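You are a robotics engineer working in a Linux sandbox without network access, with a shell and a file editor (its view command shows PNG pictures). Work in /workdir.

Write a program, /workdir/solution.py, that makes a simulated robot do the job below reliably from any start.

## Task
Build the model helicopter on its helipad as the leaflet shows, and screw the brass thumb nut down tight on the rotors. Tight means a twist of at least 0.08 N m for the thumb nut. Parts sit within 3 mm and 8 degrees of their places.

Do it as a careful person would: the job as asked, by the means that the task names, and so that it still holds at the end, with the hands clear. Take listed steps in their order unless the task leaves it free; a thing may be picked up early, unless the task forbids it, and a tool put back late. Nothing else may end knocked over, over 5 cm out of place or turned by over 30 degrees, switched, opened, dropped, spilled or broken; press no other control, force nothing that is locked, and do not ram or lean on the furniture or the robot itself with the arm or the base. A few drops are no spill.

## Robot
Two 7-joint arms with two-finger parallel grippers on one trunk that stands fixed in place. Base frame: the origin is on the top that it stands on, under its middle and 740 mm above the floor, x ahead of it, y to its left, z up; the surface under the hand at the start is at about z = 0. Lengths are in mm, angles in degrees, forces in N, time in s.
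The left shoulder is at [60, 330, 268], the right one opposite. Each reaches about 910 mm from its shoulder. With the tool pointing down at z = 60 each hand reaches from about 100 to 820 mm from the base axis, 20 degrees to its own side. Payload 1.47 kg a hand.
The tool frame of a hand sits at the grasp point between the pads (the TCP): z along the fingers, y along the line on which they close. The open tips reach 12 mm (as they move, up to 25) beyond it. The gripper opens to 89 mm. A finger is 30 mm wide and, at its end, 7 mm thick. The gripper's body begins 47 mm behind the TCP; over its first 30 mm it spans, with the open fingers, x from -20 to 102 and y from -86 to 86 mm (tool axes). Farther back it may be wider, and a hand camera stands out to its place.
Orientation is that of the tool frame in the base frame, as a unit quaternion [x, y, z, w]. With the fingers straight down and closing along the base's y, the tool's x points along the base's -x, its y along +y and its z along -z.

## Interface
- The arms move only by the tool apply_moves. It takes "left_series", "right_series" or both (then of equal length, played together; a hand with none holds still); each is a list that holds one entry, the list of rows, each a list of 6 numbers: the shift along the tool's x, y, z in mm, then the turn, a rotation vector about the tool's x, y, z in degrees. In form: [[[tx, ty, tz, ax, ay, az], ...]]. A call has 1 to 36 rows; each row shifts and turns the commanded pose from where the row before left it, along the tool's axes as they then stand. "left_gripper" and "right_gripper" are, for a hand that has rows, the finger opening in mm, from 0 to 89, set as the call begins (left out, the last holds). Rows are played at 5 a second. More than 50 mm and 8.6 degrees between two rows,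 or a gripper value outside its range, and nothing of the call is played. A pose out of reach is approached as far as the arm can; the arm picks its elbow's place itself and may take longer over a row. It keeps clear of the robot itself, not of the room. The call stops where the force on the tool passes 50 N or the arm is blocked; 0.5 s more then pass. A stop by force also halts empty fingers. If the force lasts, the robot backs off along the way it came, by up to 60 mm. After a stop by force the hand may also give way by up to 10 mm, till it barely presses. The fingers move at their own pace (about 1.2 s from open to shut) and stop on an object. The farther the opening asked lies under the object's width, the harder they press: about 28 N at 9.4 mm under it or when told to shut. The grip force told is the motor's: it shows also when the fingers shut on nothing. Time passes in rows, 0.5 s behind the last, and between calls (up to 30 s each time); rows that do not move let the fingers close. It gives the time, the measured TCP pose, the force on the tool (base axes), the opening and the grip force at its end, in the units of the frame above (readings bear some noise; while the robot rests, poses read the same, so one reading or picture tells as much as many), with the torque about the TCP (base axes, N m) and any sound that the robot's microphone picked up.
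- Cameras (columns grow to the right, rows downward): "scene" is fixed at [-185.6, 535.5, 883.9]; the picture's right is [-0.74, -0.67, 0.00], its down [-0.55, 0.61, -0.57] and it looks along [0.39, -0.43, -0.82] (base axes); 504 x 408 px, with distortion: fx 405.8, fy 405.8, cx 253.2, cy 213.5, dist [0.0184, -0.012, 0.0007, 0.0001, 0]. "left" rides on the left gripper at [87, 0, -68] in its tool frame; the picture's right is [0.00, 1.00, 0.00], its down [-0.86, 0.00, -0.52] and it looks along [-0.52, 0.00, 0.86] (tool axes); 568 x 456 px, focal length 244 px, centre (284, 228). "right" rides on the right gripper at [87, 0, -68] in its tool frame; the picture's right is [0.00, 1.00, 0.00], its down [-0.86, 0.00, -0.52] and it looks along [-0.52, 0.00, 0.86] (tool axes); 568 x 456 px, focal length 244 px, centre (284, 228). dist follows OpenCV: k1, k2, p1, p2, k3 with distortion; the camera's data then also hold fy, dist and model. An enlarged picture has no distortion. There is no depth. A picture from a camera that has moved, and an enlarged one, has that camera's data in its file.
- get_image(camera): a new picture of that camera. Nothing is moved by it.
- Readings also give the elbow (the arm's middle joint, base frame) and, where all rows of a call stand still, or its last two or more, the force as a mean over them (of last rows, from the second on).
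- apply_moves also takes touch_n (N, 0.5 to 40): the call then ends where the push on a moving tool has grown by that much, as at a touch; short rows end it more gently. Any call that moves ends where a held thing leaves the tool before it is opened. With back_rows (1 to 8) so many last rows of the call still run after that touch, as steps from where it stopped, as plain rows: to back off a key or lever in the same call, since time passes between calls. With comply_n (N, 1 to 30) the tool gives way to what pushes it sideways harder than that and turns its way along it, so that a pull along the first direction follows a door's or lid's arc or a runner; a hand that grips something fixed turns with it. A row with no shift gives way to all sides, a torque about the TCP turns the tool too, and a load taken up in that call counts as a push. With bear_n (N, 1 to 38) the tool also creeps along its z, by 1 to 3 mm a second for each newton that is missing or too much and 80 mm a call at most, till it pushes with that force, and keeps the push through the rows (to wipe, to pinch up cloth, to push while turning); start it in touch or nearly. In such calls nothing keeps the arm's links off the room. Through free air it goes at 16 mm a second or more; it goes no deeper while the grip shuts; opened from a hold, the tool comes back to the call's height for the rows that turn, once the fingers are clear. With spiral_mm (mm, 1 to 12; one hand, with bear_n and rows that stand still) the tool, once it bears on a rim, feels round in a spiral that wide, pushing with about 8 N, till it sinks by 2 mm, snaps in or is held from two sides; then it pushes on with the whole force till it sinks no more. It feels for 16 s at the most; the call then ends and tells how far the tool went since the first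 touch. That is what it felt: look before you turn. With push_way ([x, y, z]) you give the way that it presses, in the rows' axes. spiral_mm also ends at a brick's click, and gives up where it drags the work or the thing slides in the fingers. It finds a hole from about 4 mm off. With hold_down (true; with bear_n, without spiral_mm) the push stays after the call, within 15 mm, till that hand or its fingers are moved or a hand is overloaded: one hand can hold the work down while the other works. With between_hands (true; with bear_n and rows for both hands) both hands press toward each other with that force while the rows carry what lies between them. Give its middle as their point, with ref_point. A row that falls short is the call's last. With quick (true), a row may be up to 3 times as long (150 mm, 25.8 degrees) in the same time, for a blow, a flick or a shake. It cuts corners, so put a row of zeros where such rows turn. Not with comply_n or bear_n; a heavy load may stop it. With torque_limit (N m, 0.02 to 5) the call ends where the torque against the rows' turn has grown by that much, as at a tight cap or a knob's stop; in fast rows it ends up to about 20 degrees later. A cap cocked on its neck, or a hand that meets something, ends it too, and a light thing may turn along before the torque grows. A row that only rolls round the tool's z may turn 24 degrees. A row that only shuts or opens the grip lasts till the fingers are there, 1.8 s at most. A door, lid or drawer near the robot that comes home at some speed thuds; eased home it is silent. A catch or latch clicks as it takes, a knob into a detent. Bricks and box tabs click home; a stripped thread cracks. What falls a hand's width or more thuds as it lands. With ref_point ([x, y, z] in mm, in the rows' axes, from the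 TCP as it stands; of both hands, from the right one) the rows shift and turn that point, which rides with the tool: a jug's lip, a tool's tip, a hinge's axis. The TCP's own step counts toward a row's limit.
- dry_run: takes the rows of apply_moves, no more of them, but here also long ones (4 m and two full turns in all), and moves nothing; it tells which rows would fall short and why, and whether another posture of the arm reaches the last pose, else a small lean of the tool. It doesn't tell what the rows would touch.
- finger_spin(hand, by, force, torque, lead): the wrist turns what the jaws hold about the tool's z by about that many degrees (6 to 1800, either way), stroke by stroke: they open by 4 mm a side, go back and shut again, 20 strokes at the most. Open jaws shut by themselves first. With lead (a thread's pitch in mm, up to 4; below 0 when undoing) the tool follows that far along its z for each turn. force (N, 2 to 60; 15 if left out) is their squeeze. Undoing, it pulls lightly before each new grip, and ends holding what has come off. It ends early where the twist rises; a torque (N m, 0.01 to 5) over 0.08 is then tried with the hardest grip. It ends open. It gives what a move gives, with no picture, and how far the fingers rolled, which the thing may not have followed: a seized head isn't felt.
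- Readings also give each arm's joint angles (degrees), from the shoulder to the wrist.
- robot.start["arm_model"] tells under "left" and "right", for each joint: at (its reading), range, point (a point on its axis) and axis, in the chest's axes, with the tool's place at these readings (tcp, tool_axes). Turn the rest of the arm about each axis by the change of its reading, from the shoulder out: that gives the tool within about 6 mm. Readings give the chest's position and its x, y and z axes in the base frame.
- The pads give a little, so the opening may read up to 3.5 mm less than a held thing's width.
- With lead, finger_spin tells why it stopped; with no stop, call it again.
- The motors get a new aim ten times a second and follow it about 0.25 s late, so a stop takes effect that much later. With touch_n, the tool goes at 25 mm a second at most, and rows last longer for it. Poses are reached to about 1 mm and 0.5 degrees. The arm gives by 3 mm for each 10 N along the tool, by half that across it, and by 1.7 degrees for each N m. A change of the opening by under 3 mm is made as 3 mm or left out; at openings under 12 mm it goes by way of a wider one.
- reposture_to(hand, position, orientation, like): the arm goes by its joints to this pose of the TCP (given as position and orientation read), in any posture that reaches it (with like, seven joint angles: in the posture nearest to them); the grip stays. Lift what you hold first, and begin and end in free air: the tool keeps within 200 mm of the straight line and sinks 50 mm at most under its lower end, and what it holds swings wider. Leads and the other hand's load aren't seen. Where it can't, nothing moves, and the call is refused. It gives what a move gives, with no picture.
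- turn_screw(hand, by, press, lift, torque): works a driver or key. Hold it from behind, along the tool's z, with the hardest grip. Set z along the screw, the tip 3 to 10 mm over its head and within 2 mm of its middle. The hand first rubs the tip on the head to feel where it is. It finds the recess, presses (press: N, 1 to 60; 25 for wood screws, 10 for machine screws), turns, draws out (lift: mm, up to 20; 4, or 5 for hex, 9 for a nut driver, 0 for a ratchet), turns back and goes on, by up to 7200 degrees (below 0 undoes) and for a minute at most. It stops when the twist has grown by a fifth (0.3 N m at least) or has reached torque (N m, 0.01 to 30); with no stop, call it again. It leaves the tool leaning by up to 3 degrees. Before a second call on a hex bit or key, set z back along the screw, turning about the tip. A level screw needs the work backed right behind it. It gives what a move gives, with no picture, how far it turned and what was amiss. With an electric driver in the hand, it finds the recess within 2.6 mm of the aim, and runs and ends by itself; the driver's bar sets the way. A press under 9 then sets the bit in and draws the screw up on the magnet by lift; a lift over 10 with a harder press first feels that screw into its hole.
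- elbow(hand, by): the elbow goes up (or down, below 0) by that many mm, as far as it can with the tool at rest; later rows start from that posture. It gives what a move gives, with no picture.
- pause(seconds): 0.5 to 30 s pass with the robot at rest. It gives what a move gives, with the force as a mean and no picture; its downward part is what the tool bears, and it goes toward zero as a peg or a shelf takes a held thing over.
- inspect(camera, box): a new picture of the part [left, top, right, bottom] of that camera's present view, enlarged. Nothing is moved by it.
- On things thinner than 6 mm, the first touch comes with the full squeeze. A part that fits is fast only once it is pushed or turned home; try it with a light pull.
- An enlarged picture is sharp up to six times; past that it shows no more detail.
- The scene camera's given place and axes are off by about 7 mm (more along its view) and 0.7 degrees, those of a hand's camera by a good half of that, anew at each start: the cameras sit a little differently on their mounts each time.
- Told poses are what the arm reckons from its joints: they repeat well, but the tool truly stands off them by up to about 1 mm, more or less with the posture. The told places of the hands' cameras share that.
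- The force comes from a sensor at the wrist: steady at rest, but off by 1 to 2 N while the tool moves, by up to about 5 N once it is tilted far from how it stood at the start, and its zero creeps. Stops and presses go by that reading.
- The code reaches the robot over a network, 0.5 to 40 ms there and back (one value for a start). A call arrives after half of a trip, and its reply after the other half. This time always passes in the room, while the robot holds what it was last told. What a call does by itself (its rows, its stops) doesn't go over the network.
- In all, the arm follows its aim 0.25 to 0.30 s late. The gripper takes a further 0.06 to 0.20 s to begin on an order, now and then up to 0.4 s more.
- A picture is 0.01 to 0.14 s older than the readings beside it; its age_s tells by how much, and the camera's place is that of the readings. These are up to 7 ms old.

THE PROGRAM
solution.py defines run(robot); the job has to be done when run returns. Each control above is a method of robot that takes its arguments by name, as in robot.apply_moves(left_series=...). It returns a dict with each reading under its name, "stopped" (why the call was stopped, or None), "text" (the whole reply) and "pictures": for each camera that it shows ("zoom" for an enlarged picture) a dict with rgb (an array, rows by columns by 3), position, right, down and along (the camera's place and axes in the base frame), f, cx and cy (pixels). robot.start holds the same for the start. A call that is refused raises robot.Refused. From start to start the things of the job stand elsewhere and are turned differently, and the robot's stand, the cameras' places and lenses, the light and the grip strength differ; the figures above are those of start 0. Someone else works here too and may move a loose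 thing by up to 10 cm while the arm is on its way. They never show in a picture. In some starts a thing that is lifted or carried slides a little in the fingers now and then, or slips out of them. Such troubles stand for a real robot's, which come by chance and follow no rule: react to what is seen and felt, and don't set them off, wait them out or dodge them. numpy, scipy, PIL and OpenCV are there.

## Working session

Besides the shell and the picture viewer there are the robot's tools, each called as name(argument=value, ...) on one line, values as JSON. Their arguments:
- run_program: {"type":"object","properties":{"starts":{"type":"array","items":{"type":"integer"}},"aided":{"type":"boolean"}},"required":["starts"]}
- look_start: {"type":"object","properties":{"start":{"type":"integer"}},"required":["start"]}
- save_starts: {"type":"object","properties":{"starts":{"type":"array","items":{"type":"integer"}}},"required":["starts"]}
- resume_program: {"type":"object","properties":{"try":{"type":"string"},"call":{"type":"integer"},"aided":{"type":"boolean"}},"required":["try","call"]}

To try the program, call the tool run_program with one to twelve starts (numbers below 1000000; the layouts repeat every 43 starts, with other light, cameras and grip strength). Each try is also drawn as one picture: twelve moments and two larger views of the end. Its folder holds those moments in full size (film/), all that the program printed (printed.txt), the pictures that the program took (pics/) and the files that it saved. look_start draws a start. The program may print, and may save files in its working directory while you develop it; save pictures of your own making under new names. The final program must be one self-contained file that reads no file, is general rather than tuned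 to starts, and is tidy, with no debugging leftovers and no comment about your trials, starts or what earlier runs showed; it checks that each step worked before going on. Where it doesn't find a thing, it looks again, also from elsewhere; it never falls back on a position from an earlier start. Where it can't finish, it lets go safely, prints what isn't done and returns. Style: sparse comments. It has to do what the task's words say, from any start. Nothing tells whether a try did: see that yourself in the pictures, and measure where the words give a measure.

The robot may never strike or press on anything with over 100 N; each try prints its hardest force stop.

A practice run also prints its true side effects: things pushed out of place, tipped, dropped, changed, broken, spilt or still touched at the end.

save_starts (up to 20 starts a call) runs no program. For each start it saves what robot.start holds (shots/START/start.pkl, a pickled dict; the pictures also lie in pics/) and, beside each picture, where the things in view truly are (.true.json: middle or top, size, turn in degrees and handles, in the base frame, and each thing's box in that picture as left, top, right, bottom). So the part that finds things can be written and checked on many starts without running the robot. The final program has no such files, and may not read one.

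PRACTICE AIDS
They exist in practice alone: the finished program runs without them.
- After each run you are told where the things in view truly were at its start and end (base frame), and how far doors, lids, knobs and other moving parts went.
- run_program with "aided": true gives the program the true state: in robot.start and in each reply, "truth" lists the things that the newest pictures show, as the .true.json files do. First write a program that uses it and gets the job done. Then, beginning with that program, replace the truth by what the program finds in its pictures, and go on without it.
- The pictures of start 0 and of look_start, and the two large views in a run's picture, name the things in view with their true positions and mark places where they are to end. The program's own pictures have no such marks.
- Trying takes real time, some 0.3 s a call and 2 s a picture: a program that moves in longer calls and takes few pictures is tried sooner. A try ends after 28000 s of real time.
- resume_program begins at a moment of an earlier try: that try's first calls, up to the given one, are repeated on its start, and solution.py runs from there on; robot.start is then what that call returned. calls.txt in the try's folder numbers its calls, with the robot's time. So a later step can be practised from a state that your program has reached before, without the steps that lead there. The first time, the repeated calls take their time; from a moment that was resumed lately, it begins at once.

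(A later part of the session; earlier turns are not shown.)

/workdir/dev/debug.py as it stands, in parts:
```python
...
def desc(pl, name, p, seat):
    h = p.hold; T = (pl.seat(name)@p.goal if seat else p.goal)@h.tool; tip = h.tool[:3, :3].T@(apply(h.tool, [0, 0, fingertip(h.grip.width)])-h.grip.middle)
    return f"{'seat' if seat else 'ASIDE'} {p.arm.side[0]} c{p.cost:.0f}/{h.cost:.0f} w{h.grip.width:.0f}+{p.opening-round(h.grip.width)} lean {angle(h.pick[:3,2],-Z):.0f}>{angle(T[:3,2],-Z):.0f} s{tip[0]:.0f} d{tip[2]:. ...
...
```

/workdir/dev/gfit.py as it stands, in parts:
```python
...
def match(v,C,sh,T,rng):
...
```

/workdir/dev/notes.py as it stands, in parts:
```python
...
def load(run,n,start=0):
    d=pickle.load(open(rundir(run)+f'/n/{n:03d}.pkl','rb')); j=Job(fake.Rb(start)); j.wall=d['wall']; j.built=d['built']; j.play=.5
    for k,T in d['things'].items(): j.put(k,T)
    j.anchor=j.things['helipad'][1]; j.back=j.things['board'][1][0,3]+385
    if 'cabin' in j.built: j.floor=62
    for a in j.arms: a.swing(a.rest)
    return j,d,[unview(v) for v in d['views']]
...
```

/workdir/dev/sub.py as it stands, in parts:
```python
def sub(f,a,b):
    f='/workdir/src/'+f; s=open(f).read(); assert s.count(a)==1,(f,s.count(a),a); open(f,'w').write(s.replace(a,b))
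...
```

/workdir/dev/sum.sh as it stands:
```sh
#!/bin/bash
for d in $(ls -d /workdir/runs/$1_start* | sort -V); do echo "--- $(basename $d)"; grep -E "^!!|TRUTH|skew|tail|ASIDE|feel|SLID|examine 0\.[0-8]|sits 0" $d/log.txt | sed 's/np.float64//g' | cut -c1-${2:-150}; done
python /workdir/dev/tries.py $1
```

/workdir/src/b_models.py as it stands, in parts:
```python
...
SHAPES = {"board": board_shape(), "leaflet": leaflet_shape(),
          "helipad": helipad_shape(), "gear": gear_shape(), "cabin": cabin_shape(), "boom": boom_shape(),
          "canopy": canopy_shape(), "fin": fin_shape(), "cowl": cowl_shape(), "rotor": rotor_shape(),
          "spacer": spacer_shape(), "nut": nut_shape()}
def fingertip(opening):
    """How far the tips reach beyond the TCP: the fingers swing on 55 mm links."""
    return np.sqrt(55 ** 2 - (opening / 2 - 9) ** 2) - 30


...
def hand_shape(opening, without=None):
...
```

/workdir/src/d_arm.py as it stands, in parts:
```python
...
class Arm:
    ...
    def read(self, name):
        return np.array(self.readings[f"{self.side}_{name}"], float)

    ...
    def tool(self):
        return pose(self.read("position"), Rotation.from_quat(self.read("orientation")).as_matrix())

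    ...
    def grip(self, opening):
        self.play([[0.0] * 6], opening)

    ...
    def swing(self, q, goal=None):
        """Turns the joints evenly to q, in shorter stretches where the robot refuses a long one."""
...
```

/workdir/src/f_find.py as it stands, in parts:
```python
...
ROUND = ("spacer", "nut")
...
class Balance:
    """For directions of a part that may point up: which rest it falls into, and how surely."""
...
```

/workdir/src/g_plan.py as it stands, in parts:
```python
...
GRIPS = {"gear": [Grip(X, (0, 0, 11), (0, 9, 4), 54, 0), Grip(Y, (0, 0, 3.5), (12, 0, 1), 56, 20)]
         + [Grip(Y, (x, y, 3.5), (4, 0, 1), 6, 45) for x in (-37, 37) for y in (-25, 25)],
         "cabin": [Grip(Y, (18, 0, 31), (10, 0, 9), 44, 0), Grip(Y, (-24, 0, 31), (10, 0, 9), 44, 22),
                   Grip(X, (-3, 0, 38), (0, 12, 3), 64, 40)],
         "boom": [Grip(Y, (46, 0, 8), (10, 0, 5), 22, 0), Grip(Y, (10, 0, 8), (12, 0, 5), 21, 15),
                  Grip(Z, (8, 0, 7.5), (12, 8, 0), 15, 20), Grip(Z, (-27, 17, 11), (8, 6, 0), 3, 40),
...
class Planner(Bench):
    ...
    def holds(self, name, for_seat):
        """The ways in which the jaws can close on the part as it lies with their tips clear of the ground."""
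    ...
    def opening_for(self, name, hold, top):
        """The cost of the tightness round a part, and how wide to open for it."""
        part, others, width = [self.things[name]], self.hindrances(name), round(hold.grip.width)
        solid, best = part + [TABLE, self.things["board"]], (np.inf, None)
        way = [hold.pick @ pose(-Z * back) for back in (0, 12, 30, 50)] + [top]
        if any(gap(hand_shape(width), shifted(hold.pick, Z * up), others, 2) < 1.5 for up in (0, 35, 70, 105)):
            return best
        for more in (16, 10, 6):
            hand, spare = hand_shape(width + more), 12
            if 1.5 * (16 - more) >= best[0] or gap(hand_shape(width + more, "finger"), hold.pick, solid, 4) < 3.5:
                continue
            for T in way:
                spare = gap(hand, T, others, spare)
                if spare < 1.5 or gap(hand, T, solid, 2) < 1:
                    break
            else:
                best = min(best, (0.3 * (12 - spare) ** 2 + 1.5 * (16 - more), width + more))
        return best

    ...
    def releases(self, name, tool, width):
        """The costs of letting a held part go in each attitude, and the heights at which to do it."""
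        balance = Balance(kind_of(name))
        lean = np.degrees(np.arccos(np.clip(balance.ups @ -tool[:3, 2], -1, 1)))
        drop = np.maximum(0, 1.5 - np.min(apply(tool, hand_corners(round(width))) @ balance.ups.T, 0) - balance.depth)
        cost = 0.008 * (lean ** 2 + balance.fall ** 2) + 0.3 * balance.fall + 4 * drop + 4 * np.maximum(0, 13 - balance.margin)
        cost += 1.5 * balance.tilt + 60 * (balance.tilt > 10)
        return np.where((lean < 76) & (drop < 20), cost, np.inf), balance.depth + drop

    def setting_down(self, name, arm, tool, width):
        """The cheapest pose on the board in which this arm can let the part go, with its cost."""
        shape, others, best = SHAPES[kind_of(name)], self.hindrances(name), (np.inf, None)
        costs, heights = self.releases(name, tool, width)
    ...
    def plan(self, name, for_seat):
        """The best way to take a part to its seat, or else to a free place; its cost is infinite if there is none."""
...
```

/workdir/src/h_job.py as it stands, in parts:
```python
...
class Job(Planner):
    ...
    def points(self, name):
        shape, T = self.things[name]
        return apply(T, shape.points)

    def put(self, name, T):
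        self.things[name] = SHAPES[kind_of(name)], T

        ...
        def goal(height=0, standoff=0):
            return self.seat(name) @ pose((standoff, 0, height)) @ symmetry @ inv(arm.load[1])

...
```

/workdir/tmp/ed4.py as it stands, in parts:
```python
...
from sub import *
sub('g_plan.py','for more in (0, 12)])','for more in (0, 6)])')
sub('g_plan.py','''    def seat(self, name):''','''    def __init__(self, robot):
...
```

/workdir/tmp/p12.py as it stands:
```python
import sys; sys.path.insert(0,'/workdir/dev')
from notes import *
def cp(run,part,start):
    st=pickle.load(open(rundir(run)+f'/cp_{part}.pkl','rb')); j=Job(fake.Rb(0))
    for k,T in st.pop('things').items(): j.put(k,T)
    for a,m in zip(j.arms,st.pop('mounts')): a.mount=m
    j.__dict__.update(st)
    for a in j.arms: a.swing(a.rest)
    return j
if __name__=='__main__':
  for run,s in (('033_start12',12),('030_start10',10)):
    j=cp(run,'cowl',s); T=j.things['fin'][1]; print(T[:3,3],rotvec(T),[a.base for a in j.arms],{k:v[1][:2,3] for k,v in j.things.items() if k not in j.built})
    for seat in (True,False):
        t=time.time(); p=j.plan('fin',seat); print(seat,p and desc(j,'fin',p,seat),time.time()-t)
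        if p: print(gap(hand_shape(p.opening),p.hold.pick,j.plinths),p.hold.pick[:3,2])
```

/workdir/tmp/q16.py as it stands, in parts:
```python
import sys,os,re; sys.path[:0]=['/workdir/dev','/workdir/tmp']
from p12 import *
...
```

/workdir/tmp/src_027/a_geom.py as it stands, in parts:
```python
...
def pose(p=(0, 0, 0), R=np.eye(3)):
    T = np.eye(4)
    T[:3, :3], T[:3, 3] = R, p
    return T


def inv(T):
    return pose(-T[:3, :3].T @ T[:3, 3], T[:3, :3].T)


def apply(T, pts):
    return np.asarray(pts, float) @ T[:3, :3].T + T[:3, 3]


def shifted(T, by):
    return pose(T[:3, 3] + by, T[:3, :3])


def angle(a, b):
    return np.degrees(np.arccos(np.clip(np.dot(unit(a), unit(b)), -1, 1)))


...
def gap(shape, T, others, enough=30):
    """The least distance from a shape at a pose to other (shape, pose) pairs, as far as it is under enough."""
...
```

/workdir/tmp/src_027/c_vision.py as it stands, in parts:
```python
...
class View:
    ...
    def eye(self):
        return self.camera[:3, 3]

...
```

run_program(starts=[42,67,55,63,80,53], aided=true)

```text
start 42: the program ran to its end; ended at 1103 s after 716 calls; force stops 0; side effects: none; picture: runs/044_start42/film.png
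truly, at the start (base frame, mm): helipad middle [134.0, 94.0, 34.0], turned -84.0 degrees; landing gear middle [195.0, 310.0, 16.0], turned -90.0 degrees; cabin middle [179.0, 433.0, 63.0], turned 58.0 degrees; canopy middle [169.0, -153.0, 21.0], turned 96.0 degrees; tail boom middle [354.0, 398.0, 20.0], turned -106.0 degrees; tail fin middle [181.0, -237.0, 25.0], turned 113.0 degrees; engine cowl middle [416.0, -30.0, 16.0], turned 66.0 degrees; rotor middle [311.0, 147.0, 15.0], turned 90.0 degrees; rotor middle [378.0, -238.0, 15.0], turned 59.0 degrees; rotor spacer middle [441.0, 241.0, 7.0], turned -84.0 degrees; thumb nut middle [306.0, -7.0, 15.0], turned 78.0 degrees; helicopter leaflet middle [560.0, 100.0, 133.0], turned -89.0 degrees; helicopter project board middle [285.0, 105.0, 6.0], turned -90.0 degrees
truly, at the end (base frame, mm): helipad middle [134.0, 94.0, 34.0], turned -85.0 degrees; landing gear middle [138.0, 44.0, 31.0], turned -85.0 degrees; cabin middle [133.0, 41.0, 93.0], turned -84.0 degrees; canopy middle [140.0, -5.0, 67.0], turned -84.0 degrees; tail boom middle [124.0, 142.0, 74.0], turned -84.0 degrees; tail fin middle [116.0, 196.0, 93.0], turned -84.0 degrees; engine cowl middle [132.0, 48.0, 88.0], turned -85.0 degrees; rotor middle [131.0, 44.0, 103.0], turned -83.0 degrees; rotor middle [128.0, 44.0, 129.0], turned 97.0 degrees; thumb nut middle [127.0, 44.0, 143.0], turned 172.0 degrees
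the fin isn't in the fingers as meant; trying again
the fin isn't in the fingers as meant; trying again
the rotor isn't where it was; trying again
the fingers don't get round the spacer; trying again
The helicopter is built and its nut is tight.

start 67: the program ran to its end; ended at 795 s after 530 calls; force stops 0; side effects: none; picture: runs/044_start67/film.png
truly, at the start (base frame, mm): helipad middle [223.0, -16.0, 36.0], turned -54.0 degrees; landing gear middle [238.0, 276.0, 16.0], turned -66.0 degrees; cabin middle [336.0, 283.0, 63.0], turned -87.0 degrees; canopy middle [275.0, -383.0, 18.0], turned -137.0 degrees; tail boom middle [461.0, 230.0, 20.0], turned 81.0 degrees; tail fin middle [213.0, -313.0, 25.0], turned 56.0 degrees; engine cowl middle [456.0, -267.0, 16.0], turned 38.0 degrees; rotor middle [400.0, 25.0, 15.0], turned -90.0 degrees; rotor middle [473.0, -22.0, 15.0], turned -97.0 degrees; rotor spacer middle [398.0, 220.0, 14.0], turned -139.0 degrees; thumb nut middle [458.0, -190.0, 15.0], turned 136.0 degrees; helicopter leaflet middle [613.0, -6.0, 133.0], turned -90.0 degrees; helicopter project board middle [335.0, 5.0, 6.0], turned -90.0 degrees
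truly, at the end (base frame, mm): helipad middle [223.0, -16.0, 36.0], turned -54.0 degrees; landing gear middle [253.0, -57.0, 33.0], turned 126.0 degrees; cabin middle [254.0, -59.0, 96.0], turned -53.0 degrees; canopy middle [283.0, -96.0, 69.0], turned -53.0 degrees; tail boom middle [194.0, 23.0, 76.0], turned -54.0 degrees; tail fin middle [161.0, 67.0, 95.0], turned -54.0 degrees; engine cowl middle [250.0, -54.0, 90.0], turned -53.0 degrees; rotor middle [253.0, -57.0, 131.0], turned -51.0 degrees; rotor middle [253.0, -56.0, 105.0], turned 128.0 degrees; thumb nut middle [252.0, -56.0, 145.0], turned 173.0 degrees
The helicopter is built and its nut is tight.

start 55: the program ran to its end; ended at 879 s after 572 calls; force stops 0; side effects: none; picture: runs/044_start55/film.png
truly, at the start (base frame, mm): helipad middle [229.0, -56.0, 37.0], turned -102.0 degrees; landing gear middle [160.0, 229.0, 16.0], turned -29.0 degrees; cabin middle [302.0, 328.0, 63.0], turned -169.0 degrees; canopy middle [193.0, -387.0, 21.0], turned -179.0 degrees; tail boom middle [371.0, 177.0, 23.0], turned -180.0 degrees; tail fin middle [152.0, -362.0, 25.0], turned 10.0 degrees; engine cowl middle [423.0, -80.0, 16.0], turned 94.0 degrees; rotor middle [349.0, -25.0, 15.0], turned -90.0 degrees; rotor middle [335.0, -326.0, 15.0], turned 93.0 degrees; rotor spacer middle [257.0, 210.0, 14.0], turned 81.0 degrees; thumb nut middle [279.0, -380.0, 15.0], turned -33.0 degrees; helicopter leaflet middle [556.0, -45.0, 133.0], turned -90.0 degrees; helicopter project board middle [285.0, -45.0, 6.0], turned -90.0 degrees
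truly, at the end (base frame, mm): helipad middle [229.0, -56.0, 37.0], turned -102.0 degrees; landing gear middle [219.0, -105.0, 34.0], turned 78.0 degrees; cabin middle [218.0, -108.0, 96.0], turned -101.0 degrees; canopy middle [210.0, -154.0, 70.0], turned -101.0 degrees; tail boom middle [238.0, -8.0, 77.0], turned -101.0 degrees; engine cowl middle [219.0, -101.0, 91.0], turned -101.0 degrees; rotor middle [219.0, -106.0, 106.0], turned 80.0 degrees; rotor middle [219.0, -106.0, 132.0], turned 80.0 degrees; rotor spacer middle [219.0, -106.0, 119.0], turned -25.0 degrees; thumb nut middle [219.0, -105.0, 146.0], turned -118.0 degrees
The helicopter is built and its nut is tight.

start 63: the program ran to its end; ended at 854 s after 549 calls; force stops 0; side effects: none; picture: runs/044_start63/film.png
truly, at the start (base frame, mm): helipad middle [197.0, -43.0, 37.0], turned -90.0 degrees; landing gear middle [159.0, 235.0, 16.0], turned -60.0 degrees; cabin middle [255.0, 364.0, 60.0], turned -40.0 degrees; canopy middle [182.0, -216.0, 21.0], turned 9.0 degrees; tail boom middle [373.0, 278.0, 22.0], turned 86.0 degrees; tail fin middle [134.0, -236.0, 25.0], turned 139.0 degrees; engine cowl middle [314.0, -243.0, 16.0], turned 98.0 degrees; rotor middle [339.0, 35.0, 15.0], turned 78.0 degrees; rotor middle [399.0, -348.0, 15.0], turned 82.0 degrees; rotor spacer middle [282.0, 244.0, 14.0], turned 72.0 degrees; thumb nut middle [401.0, -71.0, 15.0], turned -175.0 degrees; helicopter leaflet middle [539.0, 114.0, 133.0], turned -90.0 degrees; helicopter project board middle [265.0, -42.0, 6.0], turned -90.0 degrees
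truly, at the end (base frame, mm): helipad middle [197.0, -43.0, 37.0], turned -90.0 degrees; landing gear middle [198.0, -92.0, 34.0], turned 90.0 degrees; cabin middle [198.0, -95.0, 96.0], turned -89.0 degrees; canopy middle [199.0, -142.0, 70.0], turned -89.0 degrees; tail boom middle [197.0, 7.0, 77.0], turned -90.0 degrees; tail fin middle [197.0, 61.0, 97.0], turned -90.0 degrees; engine cowl middle [198.0, -88.0, 91.0], turned -88.0 degrees; rotor middle [198.0, -92.0, 106.0], turned 92.0 degrees; rotor middle [198.0, -92.0, 132.0], turned 93.0 degrees; thumb nut middle [198.0, -92.0, 146.0], turned 96.0 degrees
the second rotor isn't where it was; trying again
The helicopter is built and its nut is tight.

start 80: the program ran to its end; ended at 808 s after 523 calls; force stops 0; side effects: none; picture: runs/044_start80/film.png
truly, at the start (base frame, mm): helipad middle [257.0, 3.0, 37.0], turned -87.0 degrees; landing gear middle [211.0, 296.0, 16.0], turned -95.0 degrees; cabin middle [327.0, 228.0, 63.0], turned 95.0 degrees; canopy middle [303.0, -378.0, 20.0], turned 51.0 degrees; tail boom middle [420.0, 321.0, 22.0], turned 121.0 degrees; tail fin middle [221.0, -414.0, 6.0], turned -48.0 degrees; engine cowl middle [452.0, -275.0, 16.0], turned 107.0 degrees; rotor middle [389.0, 31.0, 15.0], turned -87.0 degrees; rotor middle [379.0, -319.0, 15.0], turned -71.0 degrees; rotor spacer middle [393.0, 194.0, 14.0], turned 126.0 degrees; thumb nut middle [461.0, -29.0, 15.0], turned -29.0 degrees; helicopter leaflet middle [612.0, 12.0, 133.0], turned -90.0 degrees; helicopter project board middle [325.0, 7.0, 6.0], turned -87.0 degrees
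truly, at the end (base frame, mm): helipad middle [257.0, 3.0, 37.0], turned -87.0 degrees; landing gear middle [260.0, -47.0, 34.0], turned 93.0 degrees; cabin middle [260.0, -50.0, 96.0], turned -86.0 degrees; canopy middle [264.0, -96.0, 70.0], turned -86.0 degrees; tail boom middle [254.0, 52.0, 77.0], turned -87.0 degrees; tail fin middle [251.0, 106.0, 97.0], turned -88.0 degrees; engine cowl middle [260.0, -43.0, 91.0], turned -85.0 degrees; rotor middle [260.0, -47.0, 106.0], turned -85.0 degrees; rotor middle [260.0, -47.0, 132.0], turned -85.0 degrees; rotor spacer middle [260.0, -47.0, 119.0], turned 56.0 degrees; thumb nut middle [260.0, -47.0, 146.0], turned -115.0 degrees
the second rotor isn't where it was; trying again
The helicopter is built and its nut is tight.

start 53: the program ran to its end; ended at 1351 s after 935 calls; force stops 0; side effects: none; picture: runs/044_start53/film.png
truly, at the start (base frame, mm): helipad middle [166.0, -7.0, 37.0], turned -105.0 degrees; landing gear middle [245.0, 273.0, 16.0], turned 18.0 degrees; cabin middle [212.0, 385.0, 63.0], turned 21.0 degrees; canopy middle [186.0, -203.0, 21.0], turned -92.0 degrees; tail boom middle [392.0, 270.0, 23.0], turned -92.0 degrees; engine cowl middle [339.0, -159.0, 16.0], turned -5.0 degrees; rotor middle [450.0, 42.0, 11.0], turned -94.0 degrees; rotor middle [396.0, -311.0, 15.0], turned 44.0 degrees; rotor spacer middle [334.0, 162.0, 14.0], turned -178.0 degrees; thumb nut middle [279.0, -344.0, 15.0], turned 57.0 degrees; helicopter leaflet middle [559.0, 13.0, 133.0], turned -91.0 degrees; helicopter project board middle [288.0, 12.0, 6.0], turned -92.0 degrees
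truly, at the end (base frame, mm): helipad middle [166.0, -7.0, 37.0], turned -105.0 degrees; landing gear middle [153.0, -56.0, 33.0], turned 75.0 degrees; cabin middle [152.0, -58.0, 96.0], turned -104.0 degrees; canopy middle [141.0, -104.0, 69.0], turned -104.0 degrees; tail boom middle [178.0, 40.0, 77.0], turned -105.0 degrees; tail fin middle [192.0, 93.0, 97.0], turned -105.0 degrees; engine cowl middle [153.0, -52.0, 91.0], turned -104.0 degrees; rotor middle [153.0, -56.0, 132.0], turned 77.0 degrees; rotor middle [153.0, -56.0, 106.0], turned -104.0 degrees; rotor spacer middle [153.0, -56.0, 119.0], turned -22.0 degrees; thumb nut middle [153.0, -55.0, 146.0], turned 0.0 degrees
the boom didn't come up with the hand; trying again
the left arm can't get down there; trying again
the right arm can't get down there; trying again
the left arm was stopped: stopped (left hand): the held thing left the tool; the commanded pose is now the mea; trying again
The helicopter is built and its nut is tight.
```

```bash
cd /workdir; for s in 42 67 55 63 80 53; do echo "--- $s"; grep -h "TRUTH\|skew\|^tail\|rocked\|pushed\|!!\|ASIDE\|crowded\|^dry" runs/044_start$s/log.txt | sed 's/np.float64//g' | cut -c1-260; done; sed -n '/def report/,$p' dev/debug.py
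```

```text
--- 42
== cabin ASIDE l c36/11 w44+16 lean 20>20 s-0 d11.2 at [177.4 433.2   8. ] 148.4
!! the fin isn't in the fingers as meant
!! the fin isn't in the fingers as meant
!! the rotor isn't where it was
== spacer ASIDE l c107/8 w16+16 lean 7>42 s-4 d0.7 at [435.2 239.9   7.9] 633.8
!! the fingers don't get round the spacer
== spacer ASIDE l c84/46 w16+16 lean 31>16 s8 d0.7 at [447.5 241.4   7.9] 693.2
skew [(0.4), (0.8)]
skew [(1.4), (1.9)]
tail -1.3
TRUTH 10 gear 1.1/0; cabin 0.6/1; canopy 0.8/1; boom 1.3/1; fin 2.1/1; cowl 0.7/0; rotor 0.5/2; d rotor 0.6/2; spacer 0.4/0/TILT; nut 0.4/0 clock 1102.6
--- 67
rocked 0.05 [-0.1  0.1 -0.1] [-0.4  0.9 -0. ]
pushed 0.14 [ 0.3 -0.1 -0. ] [ 0.5 -1.3 -0. ]
rocked 0.05 [-0.2  0.2 -0.4] [-0.2  0.7  0. ]
rocked 0.03 [-0.1  0.1  0.4] [0.4 0.4 0. ]
skew [(-0.3), (0.1)]
skew [(1.8), (3.0)]
tail 1.6
tail -0.8
TRUTH 10 gear 0.8/0; cabin 0.6/1; canopy 1.7/1; boom 0.7/0; fin 1.6/0; cowl 0.7/1; d rotor 1.0/3; rotor 1.2/2; spacer 0.4/0; nut 1.0/0 clock 794.6
--- 55
== canopy ASIDE r c79/16 w42+16 lean 10>10 s0 d3.0 at [ 192.7 -387.4    8. ] 225.3
== fin ASIDE l c121/80 w14+16 lean 20>20 s8 d-3.0 at [ 151.1 -362.8    8. ] 375.8
skew [(0.1), (-0.0)]
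skew [(1.4), (1.4)]
tail -1.1
TRUTH 9 gear 0.5/0; cabin 0.8/1; canopy 0.8/1; boom 0.9/1; cowl 1.1/1; rotor 0.6/2; d rotor 0.4/2; spacer 0.5/0; nut 0.8/0 clock 879.4
--- 63
== canopy ASIDE l c35/5 w34+16 lean 0>0 s-4 d4.5 at [ 182.9 -217.     8. ] 238.9
!! the second rotor isn't where it was
rocked 0.03 [-0.1 -0.7 -1.7] [-0.2 -0.1 -0.1]
skew [(0.0), (-0.0)]
skew [(0.0), (2.7)]
tail 0.8
TRUTH 10 gear 1.2/0; cabin 1.3/1; canopy 1.7/1; boom 1.1/0; fin 0.9/0; cowl 1.3/2; rotor 1.3/2; d rotor 1.3/3; spacer 1.3/0; nut 1.2/0 clock 853.5
--- 80
== fin ASIDE r c165/69 w30+16 lean 21>59 s0 d-0.8 at [ 233.2 -403.6    9.1] 326.8
!! the second rotor isn't where it was
skew [(0.8), (-0.2)]
skew [(0.8), (1.3)]
tail 0.0
TRUTH 10 gear 0.2/0; cabin 0.4/1; canopy 1.5/1; boom 0.8/0; fin 0.4/-1; cowl 0.4/2; rotor 0.4/2; d rotor 0.5/2; spacer 0.4/0; nut 0.4/0 clock 807.4
--- 53
!! the boom didn't come up with the hand
dry left hand would fall short: row 2 (row 2: the arm would meet the robot's body; short by 19.0 mm and 0.0 degrees; no clear posture reaches the last pose from here)
!! the left arm can't get down there
dry right hand would fall short: row 2 (row 2: the arm would meet the robot's body; short by 16.0 mm and 0.0 degrees; no clear posture reaches the last pose from here; it does with the tool turned by [-29.0, 3.0, 5.0] degrees about the base axes)
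!! the right arm can't get down there
== fin ASIDE l c125/75 w6+16 lean 40>31 s-11 d4.5 at [ 146.8 -285.8    8. ] 390.6
pushed 0.03 [-0.  0. -0.] [0.1 0.3 0. ]
!! the left arm was stopped: stopped (left hand): the held thing left the tool; the commanded pose is now the measured one
== second rotor ASIDE r c162/74 w3+6 lean 12>54 s-0 d6.0 at [443.4  42.7  11. ] 613.9
== second rotor ASIDE r c66/12 w14+16 lean 3>54 s0 d7.5 at [ 351.9 -181.4   19. ] 672.2
== second rotor ASIDE l c63/12 w14+16 lean 3>54 s0 d7.5 at [350.4  31.5  19. ] 712.1
== second rotor ASIDE r c68/13 w14+16 lean 1>56 s0 d7.5 at [356.6  25.9  19. ] 759.2
== second rotor ASIDE r c67/12 w14+16 lean 3>54 s0 d7.5 at [ 346.5 -186.7   19. ] 882.0
== second rotor ASIDE r c68/12 w14+16 lean 3>56 s0 d7.5 at [352.2  31.3  19. ] 926.3
== second rotor ASIDE r c66/13 w14+16 lean 4>54 s0 d7.5 at [ 351.6 -166.9   19.3] 968.4
== second rotor ASIDE l c150/35 w22+16 lean 30>74 s-11 d3.0 at [340.4  47.3  22. ] 1008.0
skew [(-0.2), (0.0)]
skew [(1.5), (2.3)]
tail -1.3
TRUTH 10 gear 1.1/0; cabin 0.6/1; canopy 1.0/1; boom 1.0/0; cowl 1.3/1; d rotor 0.5/2; rotor 0.5/1; spacer 0.5/0; nut 0.8/0; fin 0.8/0 clock 1351.0
def report(job):
    seen = {}
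    for c in ("scene", "left", "right"):
        for t in job.arms[0].robot.get_image(camera=c).get("truth") or []: seen[t["name"], tuple(t["centre"])] = t
    pad = next((t for t in seen.values() if t["name"] == "helipad"), None)
    if pad is None: return
    P = job.things["helipad"][1]; out = []
    names = {"landing gear": "gear", "tail boom": "boom", "tail fin": "fin", "engine cowl": "cowl", "rotor spacer": "spacer", "thumb nut": "nut"}
    for t in seen.values():
        k = names.get(t["name"], t["name"]); at = (np.array(t["centre"]) - pad["centre"]) @ P[:3, :3] + SHAPES["helipad"].middle
        if k == "rotor" and at[2] > 111: k = "second rotor"
        if k not in STEPS: continue
        d = at - on_helipad(k) - SHAPES[kind_of(k)].middle + (k == "nut") * 6.4 * Z; yaw = (t["yaw"] - pad["yaw"] + 180) % 360 - 180
        if kind_of(k) in ("gear", "rotor"): yaw = (yaw + 90) % 180 - 90
        out.append(f"{k[-7:]} {np.linalg.norm(d):.1f}/{0 if k in ROUND else yaw:.0f}" + ("/TILT" if abs(t["tilt"] - pad["tilt"]) > 4 else ""))
    say("TRUTH", len(out), "; ".join(out), "clock", job.arms[0].readings["clock"])
```

```bash
cd /workdir && awk '/^checkpoint spacer/,/^checkpoint second/' runs/044_start53/log.txt | grep -v " pad \| follow " | cut -c1-170 | head -60; cat runs/044_start42/pics/*_scene.true.json 2>/dev/null | head -c 300; grep -n "class Balance" -A42 src/f_find.py
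```

```text
checkpoint spacer 607.8 cpu 95
#95 examine 0.99 second rotor s0.77 c0.54 n739 [0.72, 0.83] at [450.3  42.2  11. ] tilt 90
== second rotor ASIDE r c162/74 w3+6 lean 12>54 s-0 d6.0 at [443.4  42.7  11. ] 613.9
grip second rotor [0.2 1.  0.3] 2.9 3
#98 gripped second rotor s0.78 c0.66 n95 d[1.1 0.6 0.2] r[0.4 1.9 1.2]
#99 examine 0.94 second rotor s0.71 c0.59 n747 [0.69, 0.73] at [ 348.1 -175.5   19. ] tilt 90
== second rotor ASIDE r c66/12 w14+16 lean 3>54 s0 d7.5 at [ 351.9 -181.4   19. ] 672.2
grip second rotor [ 0.2  0.6 -0.2] 14.0 14
#102 gripped second rotor s0.86 c0.57 n135 d[-0.2  0.1 -0. ] r[-0.1 -0.1 -0.3]
#103 examine 1.01 second rotor s0.81 c0.50 n733 [0.74, 0.89] at [345.7  36.7  19. ] tilt 90
== second rotor ASIDE l c63/12 w14+16 lean 3>54 s0 d7.5 at [350.4  31.5  19. ] 712.1
grip second rotor [ 0.   0.9 -0.4] 14.0 14
#106 gripped second rotor s0.85 c0.41 n137 d[ 0.   0.2 -0. ] r[-0.  -0.2  0. ]
#107 examine 0.96 second rotor s0.80 c0.53 n786 [0.72, 0.89] at [352.   31.1  18.9] tilt 91
== second rotor ASIDE r c68/13 w14+16 lean 1>56 s0 d7.5 at [356.6  25.9  19. ] 759.2
grip second rotor [0.  0.1 0.6] 14.0 14
#110 gripped second rotor s0.85 c0.51 n135 d[ 0.4  0.1 -0. ] r[-0.  -0.1  0.1]
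#111 examine 0.81 second rotor s0.59 c0.57 n759 [0.72, 0.46] at [ 342.5 -191.4   19. ] tilt 90
#112 survey second rotor s0.89 c0.74 n360 at [ 343.6 -190.    20.2] tilt 105
#113 examine 0.86 second rotor s0.75 c0.37 n798 [0.79, 0.72] at [ 342.9 -191.    19.8] tilt 105
#114 survey second rotor s0.80 c0.52 n769 [0.82, 0.78] at [ 341.4 -192.1   19. ] tilt 90
#115 examine 1.14 second rotor s0.87 c0.74 n570 [0.88, 0.86] at [ 342.2 -192.2   19. ] tilt 90
== second rotor ASIDE r c67/12 w14+16 lean 3>54 s0 d7.5 at [ 346.5 -186.7   19. ] 882.0
grip second rotor [ 0.5 -0.4 -0.2] 14.0 14
#118 gripped second rotor s0.96 c0.44 n171 d[ 0.2  0.6 -0. ] r[ 2.7 -0.1 -0.1]
#119 examine 1.06 second rotor s0.89 c0.40 n753 [0.89, 0.89] at [348.   36.9  19. ] tilt 90
== second rotor ASIDE r c68/12 w14+16 lean 3>56 s0 d7.5 at [352.2  31.3  19. ] 926.3
grip second rotor [ 1.1  0.1 -0.1] 14.0 14
#122 gripped second rotor s0.86 c0.53 n134 d[-0.4  0.   0. ] r[ 0.1 -0.1  0. ]
#123 examine 1.02 second rotor s0.86 c0.53 n724 [0.82, 0.9] at [ 350.3 -160.    19.6] tilt 87
== second rotor ASIDE r c66/13 w14+16 lean 4>54 s0 d7.5 at [ 351.6 -166.9   19.3] 968.4
grip second rotor [-0.   0.3 -1.1] 14.0 14
#126 gripped second rotor s0.87 c0.52 n137 d[ 0.2 -0.1 -0. ] r[ 0.1 -0.2  0. ]
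#127 examine 1.04 second rotor s0.81 c0.59 n780 [0.84, 0.79] at [340.4  47.3  15. ] tilt 180
== second rotor ASIDE l c150/35 w22+16 lean 30>74 s-11 d3.0 at [340.4  47.3  22. ] 1008.0
grip second rotor [0.8 0.7 0. ] 22.0 22
#130 gripped second rotor s0.87 c0.66 n117 d[0.2 0.3 0.3] r[-0.4  0.   0.1]
#131 examine 0.94 second rotor s0.69 c0.65 n366 at [ 366.4 -102.4   15. ] tilt 0
== second rotor seat r c6/2 w22+16 lean 0>0 s0 d6.0 at [ 366.4 -102.4    8. ] 1054.2
grip second rotor [-0.4 -0.3 -0.5] 22.0 22
#134 gripped second rotor s0.87 c0.73 n176 d[0.4 0.1 0.1] r[ 0.2 -0.4 -0.1]
#135 held second rotor s0.92 c0.67 n179 d[ 0.1 -0.1  0. ] r[0.  0.1 0.1]
#137 held second rotor s0.92 c0.69 n177 d[0. 0. 0.] r[ 0.   0.1 -0. ]
 try 0 [-0.6 -0.2  0. ] None
  lower 0.4 [-0.8  0.5  0.6] [0.6 0.4] stopped in row 1
#140 sits 1.18 second rotor s0.90 c0.73 n300 d[ 0.2  0.4 -0.1] r[-0.3  0.   0.2]
checkpoint second rotor 1096.0 cpu 172
42:class Balance:
43-    """For directions of a part that may point up: which rest it falls into, and how surely."""
44-
45-    def __init__(self, kind):
46-        shape = SHAPES[kind]
47-        centre = np.average([s.points.mean(0) for s in shape.solids], 0, [ConvexHull(s.points).volume for s in shape.solids])
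48-        planes = ConvexHull(shape.points - centre).equations
49-        turn, z = np.arange(900) * np.pi * (3 - 5 ** 0.5), np.linspace(-0.999, 0.999, 900)
50-        ups = np.c_[np.sqrt(1 - z ** 2) * np.cos(turn), np.sqrt(1 - z ** 2) * np.sin(turn), z]
51-        rests = ups
52-        for _ in range(12):
53-            rests = -planes[np.argmax(rests @ planes[:, :3].T / planes[:, 3], 1), :3]
54-        self.stable = unit(np.unique(rests.round(3), axis=0))
55-        self.ups, rests = np.vstack([self.stable, ups]), np.vstack([self.stable, rests])
56-        self.fall, self.tilt = (np.degrees(np.arccos(np.clip(c, -1, 1))) for c in (np.sum(self.ups * rests, 1), rests[:, 2]))
57-        nearest_worse = np.where(self.tilt > self.tilt[:, None] + 20, self.ups @ self.ups.T, -1).max(1)
58-        self.margin, self.depth = np.degrees(np.arccos(nearest_worse)), -np.min(shape.points @ self.ups.T, 0)
59-
60-
61-def attitudes(kind, toppled):
62-    """How a thing may lie, apart from turns about the vertical."""
63-    if not toppled:
64-        return [np.eye(3)]
65-    ways = (0,) if kind in ROUND else (0, 180) if kind == "rotor" else range(0, 360, 45)
66-    ups, found = [rot(rot(Z, way) @ X, tilt) @ Z for tilt in (25, 50) for way in ways], [Z]
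67-    for up in [*Balance(kind).stable, *ups]:
68-        if all(angle(up, S[:3, :3] @ other) > 12 for other in found for S in likenesses(kind)):
69-            found.append(up)
70-    return [swing(up, Z) for up in found[1:]]
71-
72-
73-class Scan:
74-    """Coarse maps of the edges and colours in a view, over which the outline of one kind of thing is slid."""
75-
76-    def __init__(self, view, kind):
77-        self.view, self.kind, self.shape = view, kind, SHAPES[kind]
78-        self.cell = float(np.clip(self.shape.radius / 25, 1.2, 4))
79-        size = np.round(view.size * min(1, view.mm_per_pixel(view.on_level(view.size / 2, 8)) / self.cell)).astype(int)
80-        self.zoom = size / view.size
81-        image = cv2.resize(view.image, size, interpolation=cv2.INTER_AREA)
82-        gx, gy = (cv2.Sobel(np.log(image + 20), cv2.CV_32F, *d, scale=1 / 8) for d in ((1, 0), (0, 1)))
83-        total = np.sum(gx ** 2 + gy ** 2, 2) + 1e-9
84-        self.edge = np.clip(np.sqrt(total) / 0.2 - 0.15, 0, 1)
```

```bash
cd /workdir && cat > tmp/q18.py <<'EOF'
import re,glob,collections
for d in sorted(glob.glob('runs/0[234]*_start*')):
    if int(d[5:8])<28: continue
    try: L=open(d+'/log.txt').read().split('\n')
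    except: continue
    for i,l in enumerate(L):
        m=re.match(r'== (.*) ASIDE (\w) (c\S+) (w\S+) lean (\d+)>(\d+) (s\S+) (d\S+)',l)
        if not m: continue
        name=m.group(1)
        before=[x for x in L[:i] if re.match(rf'#\d+ examine \S+ {name} ',x)]
        after=[x for x in L[i:] if re.match(rf'#\d+ examine \S+ {name} ',x)]
        t0=before[-1].split('tilt')[-1] if before else ' 0'
        if int(t0)<20: continue
        print(d[5:],name,*m.groups()[2:],'tilt',t0,'->',after[0].split('tilt')[-1] if after else '?', '!!' if any(x.startswith('!!') for x in L[i:i+6]) else '')
EOF
python tmp/q18.py | sort -k2,2 -s
```

```text
039_start24 canopy c95/78 w42+16 1 0 s0 d-3.0 tilt  90 ->  0 
039_start24 canopy c55/23 w42+16 30 23 s-0 d9.0 tilt  90 ->  0 
041_start42 canopy c164/26 w42+16 26 72 s-0 d6.0 tilt  146 ->  0 !!
037_start19 fin c53/25 w14+16 30 21 s-0 d6.7 tilt  80 ->  0 
037_start20 fin c208/103 w30+16 15 71 s-0 d-0.8 tilt  101 ->  101 !!
037_start20 fin c213/103 w30+16 15 71 s-0 d-0.8 tilt  101 ->  101 !!
037_start20 fin c210/103 w30+16 15 71 s-0 d-0.8 tilt  101 ->  101 !!
037_start20 fin c222/92 w30+16 10 73 s4 d1.5 tilt  101 ->  101 
037_start20 fin c195/52 w30+16 2 73 s4 d1.5 tilt  101 ->  0 
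039_start28 fin c149/92 w30+16 41 40 s-8 d0.8 tilt  101 ->  101 
039_start28 fin c118/40 w30+16 11 69 s0 d2.2 tilt  101 ->  0 
039_start29 fin c152/92 w30+16 41 40 s-8 d0.8 tilt  101 ->  0 
040_start34 fin c138/79 w30+16 31 50 s-4 d-0.8 tilt  101 ->  0 
041_start37 fin c165/69 w30+16 21 59 s0 d-0.8 tilt  101 ->  0 
041_start39 fin c366/78 w30+16 29 26 s-4 d-1.5 tilt  101 ->  101 
041_start39 fin c130/40 w30+16 11 69 s0 d2.2 tilt  101 ->  0 
041_start40 fin c282/53 w30+16 10 10 s4 d1.5 tilt  101 ->  101 
041_start40 fin c131/55 w30+16 11 73 s4 d0.7 tilt  101 ->  0 
044_start80 fin c165/69 w30+16 21 59 s0 d-0.8 tilt  101 ->  0 
037_start20 gear c172/60 w6+16 32 71 s0 d3.8 tilt  170 ->  11 !!
037_start19 nut c225/54 w26+16 40 74 s-11 d0.7 tilt  180 ->  180 !!
037_start19 nut c229/54 w26+16 40 75 s-11 d0.7 tilt  180 ->  0 
044_start53 second rotor c162/74 w3+6 12 54 s-0 d6.0 tilt  90 ->  90 
044_start53 second rotor c66/12 w14+16 3 54 s0 d7.5 tilt  90 ->  90 
044_start53 second rotor c63/12 w14+16 3 54 s0 d7.5 tilt  90 ->  91 
044_start53 second rotor c68/13 w14+16 1 56 s0 d7.5 tilt  91 ->  90 
044_start53 second rotor c67/12 w14+16 3 54 s0 d7.5 tilt  90 ->  90 
044_start53 second rotor c68/12 w14+16 3 56 s0 d7.5 tilt  90 ->  87 
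044_start53 second rotor c66/13 w14+16 4 54 s0 d7.5 tilt  87 ->  180 
044_start53 second rotor c150/35 w22+16 30 74 s-11 d3.0 tilt  180 ->  0 
033_start14 spacer c60/9 w16+16 12 38 s4 d1.5 tilt  90 ->  90 !!
044_start42 spacer c107/8 w16+16 7 42 s-4 d0.7 tilt  90 ->  90 !!
044_start42 spacer c84/46 w16+16 31 16 s8 d0.7 tilt  90 ->  0 
```

```bash
cd /workdir && awk '/^checkpoint cowl/,/^checkpoint fin/' runs/044_start42/log.txt | cut -c1-150 | head -24; awk '/^checkpoint rotor/,/^checkpoint spacer/' runs/044_start42/log.txt | cut -c1-150 | head -14; grep -h "rotor" runs/030_start10/log.txt | grep "examine\|==" | cut -c1-140
```

```text
checkpoint cowl 400.3 cpu 59
== fin seat l c68/44 w6+16 lean 30>30 s-0 d9.7 at [ 181.  -237.2    8. ] 400.3
#54 follow fin s0.91 c0.75 n184 d[ 0.4 -0.7  0. ] r[-0.  -0.   0.3]
#55 follow fin s0.88 c0.67 n174 d[ 0.5 -1.   0. ] r[-0.  -0.   0.2]
grip fin [-0.3  0.8 -0.1] 14.0 6
!! the fin isn't in the fingers as meant
#56 examine 1.23 fin s0.93 c0.83 n392 [0.93, 0.93] at [ 181.8 -236.6   24.5] tilt 0
== fin seat l c75/44 w6+16 lean 30>30 s-0 d9.8 at [ 181.8 -236.6    8. ] 436.0
#57 follow fin s0.91 c0.95 n167 d[-0.7  1.4  0. ] r[ 0.   0.  -0.1]
#58 follow fin s0.90 c0.87 n168 d[-0.1  0.1  0. ] r[-0.  0. -0.]
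grip fin [-0.1  0.6 -0.2] 14.0 6
!! the fin isn't in the fingers as meant
#59 examine 1.19 fin s0.89 c0.84 n374 [0.87, 0.91] at [ 181.6 -236.9   24.5] tilt 0
== fin seat l c100/17 w6+10 lean 0>6 s0 d6.8 at [ 181.6 -236.9    8. ] 462.6
#60 follow fin s0.92 c0.76 n198 d[ 0.1 -0.7  0. ] r[-0.  -0.   0.2]
#61 follow fin s0.90 c0.70 n197 d[ 0.2 -0.4  0. ] r[-0.  -0.  -0.1]
grip fin [-0.   0.   0.5] 6.0 6
#62 gripped fin s0.83 c0.50 n80 d[0.4 0.1 0.1] r[ 0.2 -0.5  0. ]
#63 SLID 0.76 fin s0.87 c0.69 n78 d[-1.1  0.1  1.7] r[-0.6  0.8 -0. ]
#64 pad  s0.85 c0.00 n265 d[-0.3 -0.   0.5] r[-0.1 -0.2  0.5]
#65 boom boom s0.91 c0.00 n316 d[-0.2  0.6  0.2] r[0.2 0.  0.3]
#66 held fin s0.84 c0.68 n98 d[-0.   0.3 -0. ] r[-0.2 -0.1  0.8]
#67 pad  s0.86 c0.00 n528 [0.85, 0.86] d[-0.1  0.3  0.3] r[-0.1 -0.  -0. ]
#68 boom boom s0.90 c0.00 n206 d[ 0.1 -0.3  0.2] r[0.2 0.  0. ]
checkpoint rotor 623.7 cpu 87
#88 examine 1.07 spacer s0.83 c0.63 n244 [0.81, 0.84] at [441.1 240.5   7.9] tilt 90
== spacer ASIDE l c107/8 w16+16 lean 7>42 s-4 d0.7 at [435.2 239.9   7.9] 633.8
#89 follow spacer s0.77 c0.51 n138 d[0.5 0.1 0. ] r[-0.   0.  -0.4]
#90 follow spacer s0.72 c0.52 n156 d[ 0.8 -0.3  0. ] r[-0.   0.  -0.3]
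!! the fingers don't get round the spacer
#91 examine 0.87 spacer s0.64 c0.60 n246 [0.63, 0.64] at [441.1 240.6   7.9] tilt 90
#92 survey spacer s0.75 c0.53 n135 at [441.1 240.6   7.9] tilt 90
#93 examine 0.91 spacer s0.71 c0.53 n266 [0.66, 0.76] at [441.6 240.8   7.9] tilt 90
== spacer ASIDE l c84/46 w16+16 lean 31>16 s8 d0.7 at [447.5 241.4   7.9] 693.2
#94 follow spacer s0.68 c0.69 n132 d[-1.9  0.9  0. ] r[0.  0.  0.6]
#95 follow spacer s0.72 c0.65 n119 d[-0.4 -1.6  0. ] r[ 0. -0. -0.]
grip spacer [ 0.2  0.9 -0.1] 15.2 16
#96 gripped spacer s0.95 c0.24 n96 d[-0.6  0.9  0.2] r[-0.   0.5 -4.3]
#70 examine rotor s0.67 c0.75 n783 [0.73, 0.6] at [ 395.3 -312.1   15. ] tilt 0
== rotor seat r c8/2 w22+16 lean 0>1 s0 d6.0 at [ 395.3 -312.1    8. ] 476.4
#89 examine second rotor s0.79 c0.59 n734 [0.78, 0.8] at [449.8  41.4  11. ] tilt 90
== second rotor ASIDE r c160/62 w3+6 lean 7>58 s-0 d-0.0 at [442.8  42.   11. ] 551.1
#92 examine second rotor s0.86 c0.65 n768 [0.96, 0.78] at [450.4  41.5  11. ] tilt 90
== second rotor ASIDE r c165/62 w3+6 lean 7>53 s0 d-0.0 at [443.4  42.   11. ] 582.9
#96 examine second rotor s0.76 c0.80 n823 [0.9, 0.62] at [ 349.9 -184.3   15. ] tilt 0
== second rotor seat r c7/2 w22+16 lean 0>0 s0 d6.0 at [ 349.9 -184.3    8. ] 636.1
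```

```bash
cd /workdir && python - <<'EOF'
import sys; sys.path.insert(0,'dev')
from sub import *
sub('f_find.py','''        centre = np.average([s.points.mean(0) for s in shape.solids], 0, [ConvexHull(s.points).volume for s in shape.solids])
        planes = ConvexHull(shape.points - centre).equations''','''        volumes = [ConvexHull(s.points).volume for s in shape.solids]
        self.centre = np.average([s.points.mean(0) for s in shape.solids], 0, volumes)
        planes = ConvexHull(shape.points - self.centre).equations''')
sub('g_plan.py','''        lean = np.degrees(np.arccos(np.clip(balance.ups @ -tool[:3, 2], -1, 1)))
''','''        up, centre = balance.ups @ tool[:3, :3], apply(inv(tool), balance.centre)
        lean = np.degrees(np.arccos(np.clip(-up[:, 2], -1, 1)))
''')
sub('g_plan.py','''        cost += 1.5 * balance.tilt + 60 * (balance.tilt > 10)
''','''        cost += 1.5 * balance.tilt + 60 * (balance.tilt > 10)
        # A part whose weight lies on the lower finger would ride out on it.
        over = (centre[1] * np.sign(up[:, 1]) + width / 2) / np.maximum(np.abs(up[:, 1]), 0.01)
        beyond = centre[2] - over * up[:, 2] - fingertip(width)
        cost += np.clip(12 * (5 - beyond), 0, 80) * (over > 0) * (np.abs(up[:, 1]) > 0.3)
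''')
sub('g_plan.py','''        if any(gap(hand_shape(width), shifted(hold.pick, Z * up), others, 2) < 1.5 for up in (0, 35, 70, 105)):
            return best
''','''        if gap(hand_shape(width + 4), hold.pick, part, 2) < 1:
            return best
        if any(gap(hand_shape(width), shifted(hold.pick, Z * up), others, 2) < 1.5 for up in (0, 35, 70, 105)):
            return best
''')
EOF
cat > tmp/q19.py <<'EOF'
import sys,os,re; sys.path[:0]=['/workdir/dev','/workdir/tmp']
from p12 import *
j=cp('044_start53','spacer',0)
for name in GRIPS:
    keep=j.things.get(name)
    out=collections.defaultdict(lambda:[0,0])
    for R in [np.eye(3)]+[swing(u,Z) for u in Balance(name).stable[:8]]:
        T=pose((350,-150,0),R); T[2,3]=8-apply(T,SHAPES[name].points)[:,2].min(); j.put(name,T)
        for h in j.holds(name,False)[::3]:
            w=round(h.grip.width); k=(tuple(h.grip.axis.round(1)) if name not in ROUND else 0,h.grip.middle,w)
            if gap(hand_shape(w+16),h.pick,[j.things[name]],2)<1: continue
            out[k][0]+=1; out[k][1]+=gap(hand_shape(w+4),h.pick,[j.things[name]],2)>=1
    print(name,[(k[1:],int(v[1]),v[0]) for k,v in out.items()])
    if keep: j.things[name]=keep
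    else: del j.things[name]
for n in (95,99,127):
    j,d,v=load('044_start53',n); j.put('second rotor',d['pose'] if 'pose' in d else d['T'])
    p=j.plan('second rotor',False); print(desc(j,'second rotor',p,False), angle(p.goal[:3,2],Z))
EOF
sed -n '/^def note/,/^def desc/p' dev/debug.py; python tmp/q19.py
```

```text
def note(job, tag, name, fit, views, before=None, arm=None):
    NOTES[0] += 1; n = NOTES[0]
    sh = SHAPES[kind_of(name)] if isinstance(name, str) else name; label = name if isinstance(name, str) else ""
    s = f"#{n} {tag} {label}"
    if fit is not None:
        s += f" s{fit.support:.2f} c{getattr(fit,'tint',0):.2f} n{fit.seen:.0f}"
        if len(fit.supports) > 1: s += f" {np.round(fit.supports, 2).tolist()}"
        if before is not None:
            A = hand_axes(arm.tool) if arm else np.eye(3); piv = apply(inv(before), apply(arm.tool, 20*Z)) if arm else sh.middle if label else on_helipad("cowl")
            s += f" d{(apply(fit.pose, piv)-apply(before, piv))@A} r{rotvec(fit.pose[:3,:3]@before[:3,:3].T)@A}"
        else: s += f" at {apply(fit.pose, sh.middle)} tilt {angle(fit.pose[:3,2], Z):.0f}"
    say(s)
    os.makedirs("n", exist_ok=True)
    for i, v in enumerate(views):
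        im = overlay(v, [(sh, fit.pose)] if fit is not None else [])
        cv2.putText(im, f"{n} {tag} {label}", (4, 18), 0, .6, (0, 255, 255), 2); cv2.imwrite(f"n/{n:03d}_{i}.jpg", im)
    key = lambda shape: next((k for k, x in SHAPES.items() if x is shape), None)
    vs = [dict(png=cv2.imencode(".png", v.rgb)[1], f=v.f, c=v.centre, told=v.told, camera=v.camera,
               blockers=[(key(b) or next(w for w in range(90) if hand_shape(w, "camera") is b), T) for b, T in v.blockers]) for v in views]
    pickle.dump(dict(tag=tag, name=label, pose=None if fit is None else fit.pose, before=before, views=vs, built=list(job.built),
                     things={k: T for k, (_, T) in job.things.items()}, tool=arm and arm.tool, wall=job.wall), open(f"n/{n:03d}.pkl", "wb"))
def desc(pl, name, p, seat):
gear [(((0, 0, 11), 54), 310, 395), (((0, 0, 3.5), 56), 166, 178), (((-37, -25, 3.5), 6), 123, 149), (((-37, 25, 3.5), 6), 106, 132), (((37, -25, 3.5), 6), 123, 139), (((37, 25, 3.5), 6), 100, 127)]
cabin [(((18, 0, 31), 44), 781, 2222), (((-24, 0, 31), 44), 471, 1539), (((-3, 0, 38), 64), 56, 275)]
boom [(((46, 0, 8), 22), 459, 1149), (((10, 0, 8), 21), 552, 1076), (((8, 0, 7.5), 15), 594, 1332), (((-27, 17, 11), 3), 57, 172), (((-27, -17, 11), 3), 54, 178)]
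canopy [(((0, 0, 7), 42), 798, 1258), (((0, 0, 7), 34), 440, 1137)]
fin [(((3, 0, 7), 14), 381, 991), (((-3, 0, 25), 6), 270, 1423), (((2, 0, 10), 30), 343, 538), (((-7, 0, 16.5), 33), 105, 214)]
cowl [(((0, 0, 10), 34), 631, 1479), (((0, 0, 10), 52), 639, 1217)]
rotor [(((0, 0, 8), 22), 483, 664), (((0, 0, 7), 14), 526, 1336), (((-31, 0, 9.5), 3), 381, 1035), (((31, 0, 9.5), 3), 303, 816)]
spacer [(((0, 0, 7), 16), 3141, 3672)]
nut [(((0, 0, 8.5), 26), 5968, 5968)]Traceback (most recent call last):
  File "/workdir/tmp/q19.py", line 18, in <module>
    p=j.plan('second rotor',False); print(desc(j,'second rotor',p,False), angle(p.goal[:3,2],Z))
                                          ~~~~^^^^^^^^^^^^^^^^^^^^^^^^^^
  File "<string>", line 2, in desc
AttributeError: 'NoneType' object has no attribute 'tool'
```

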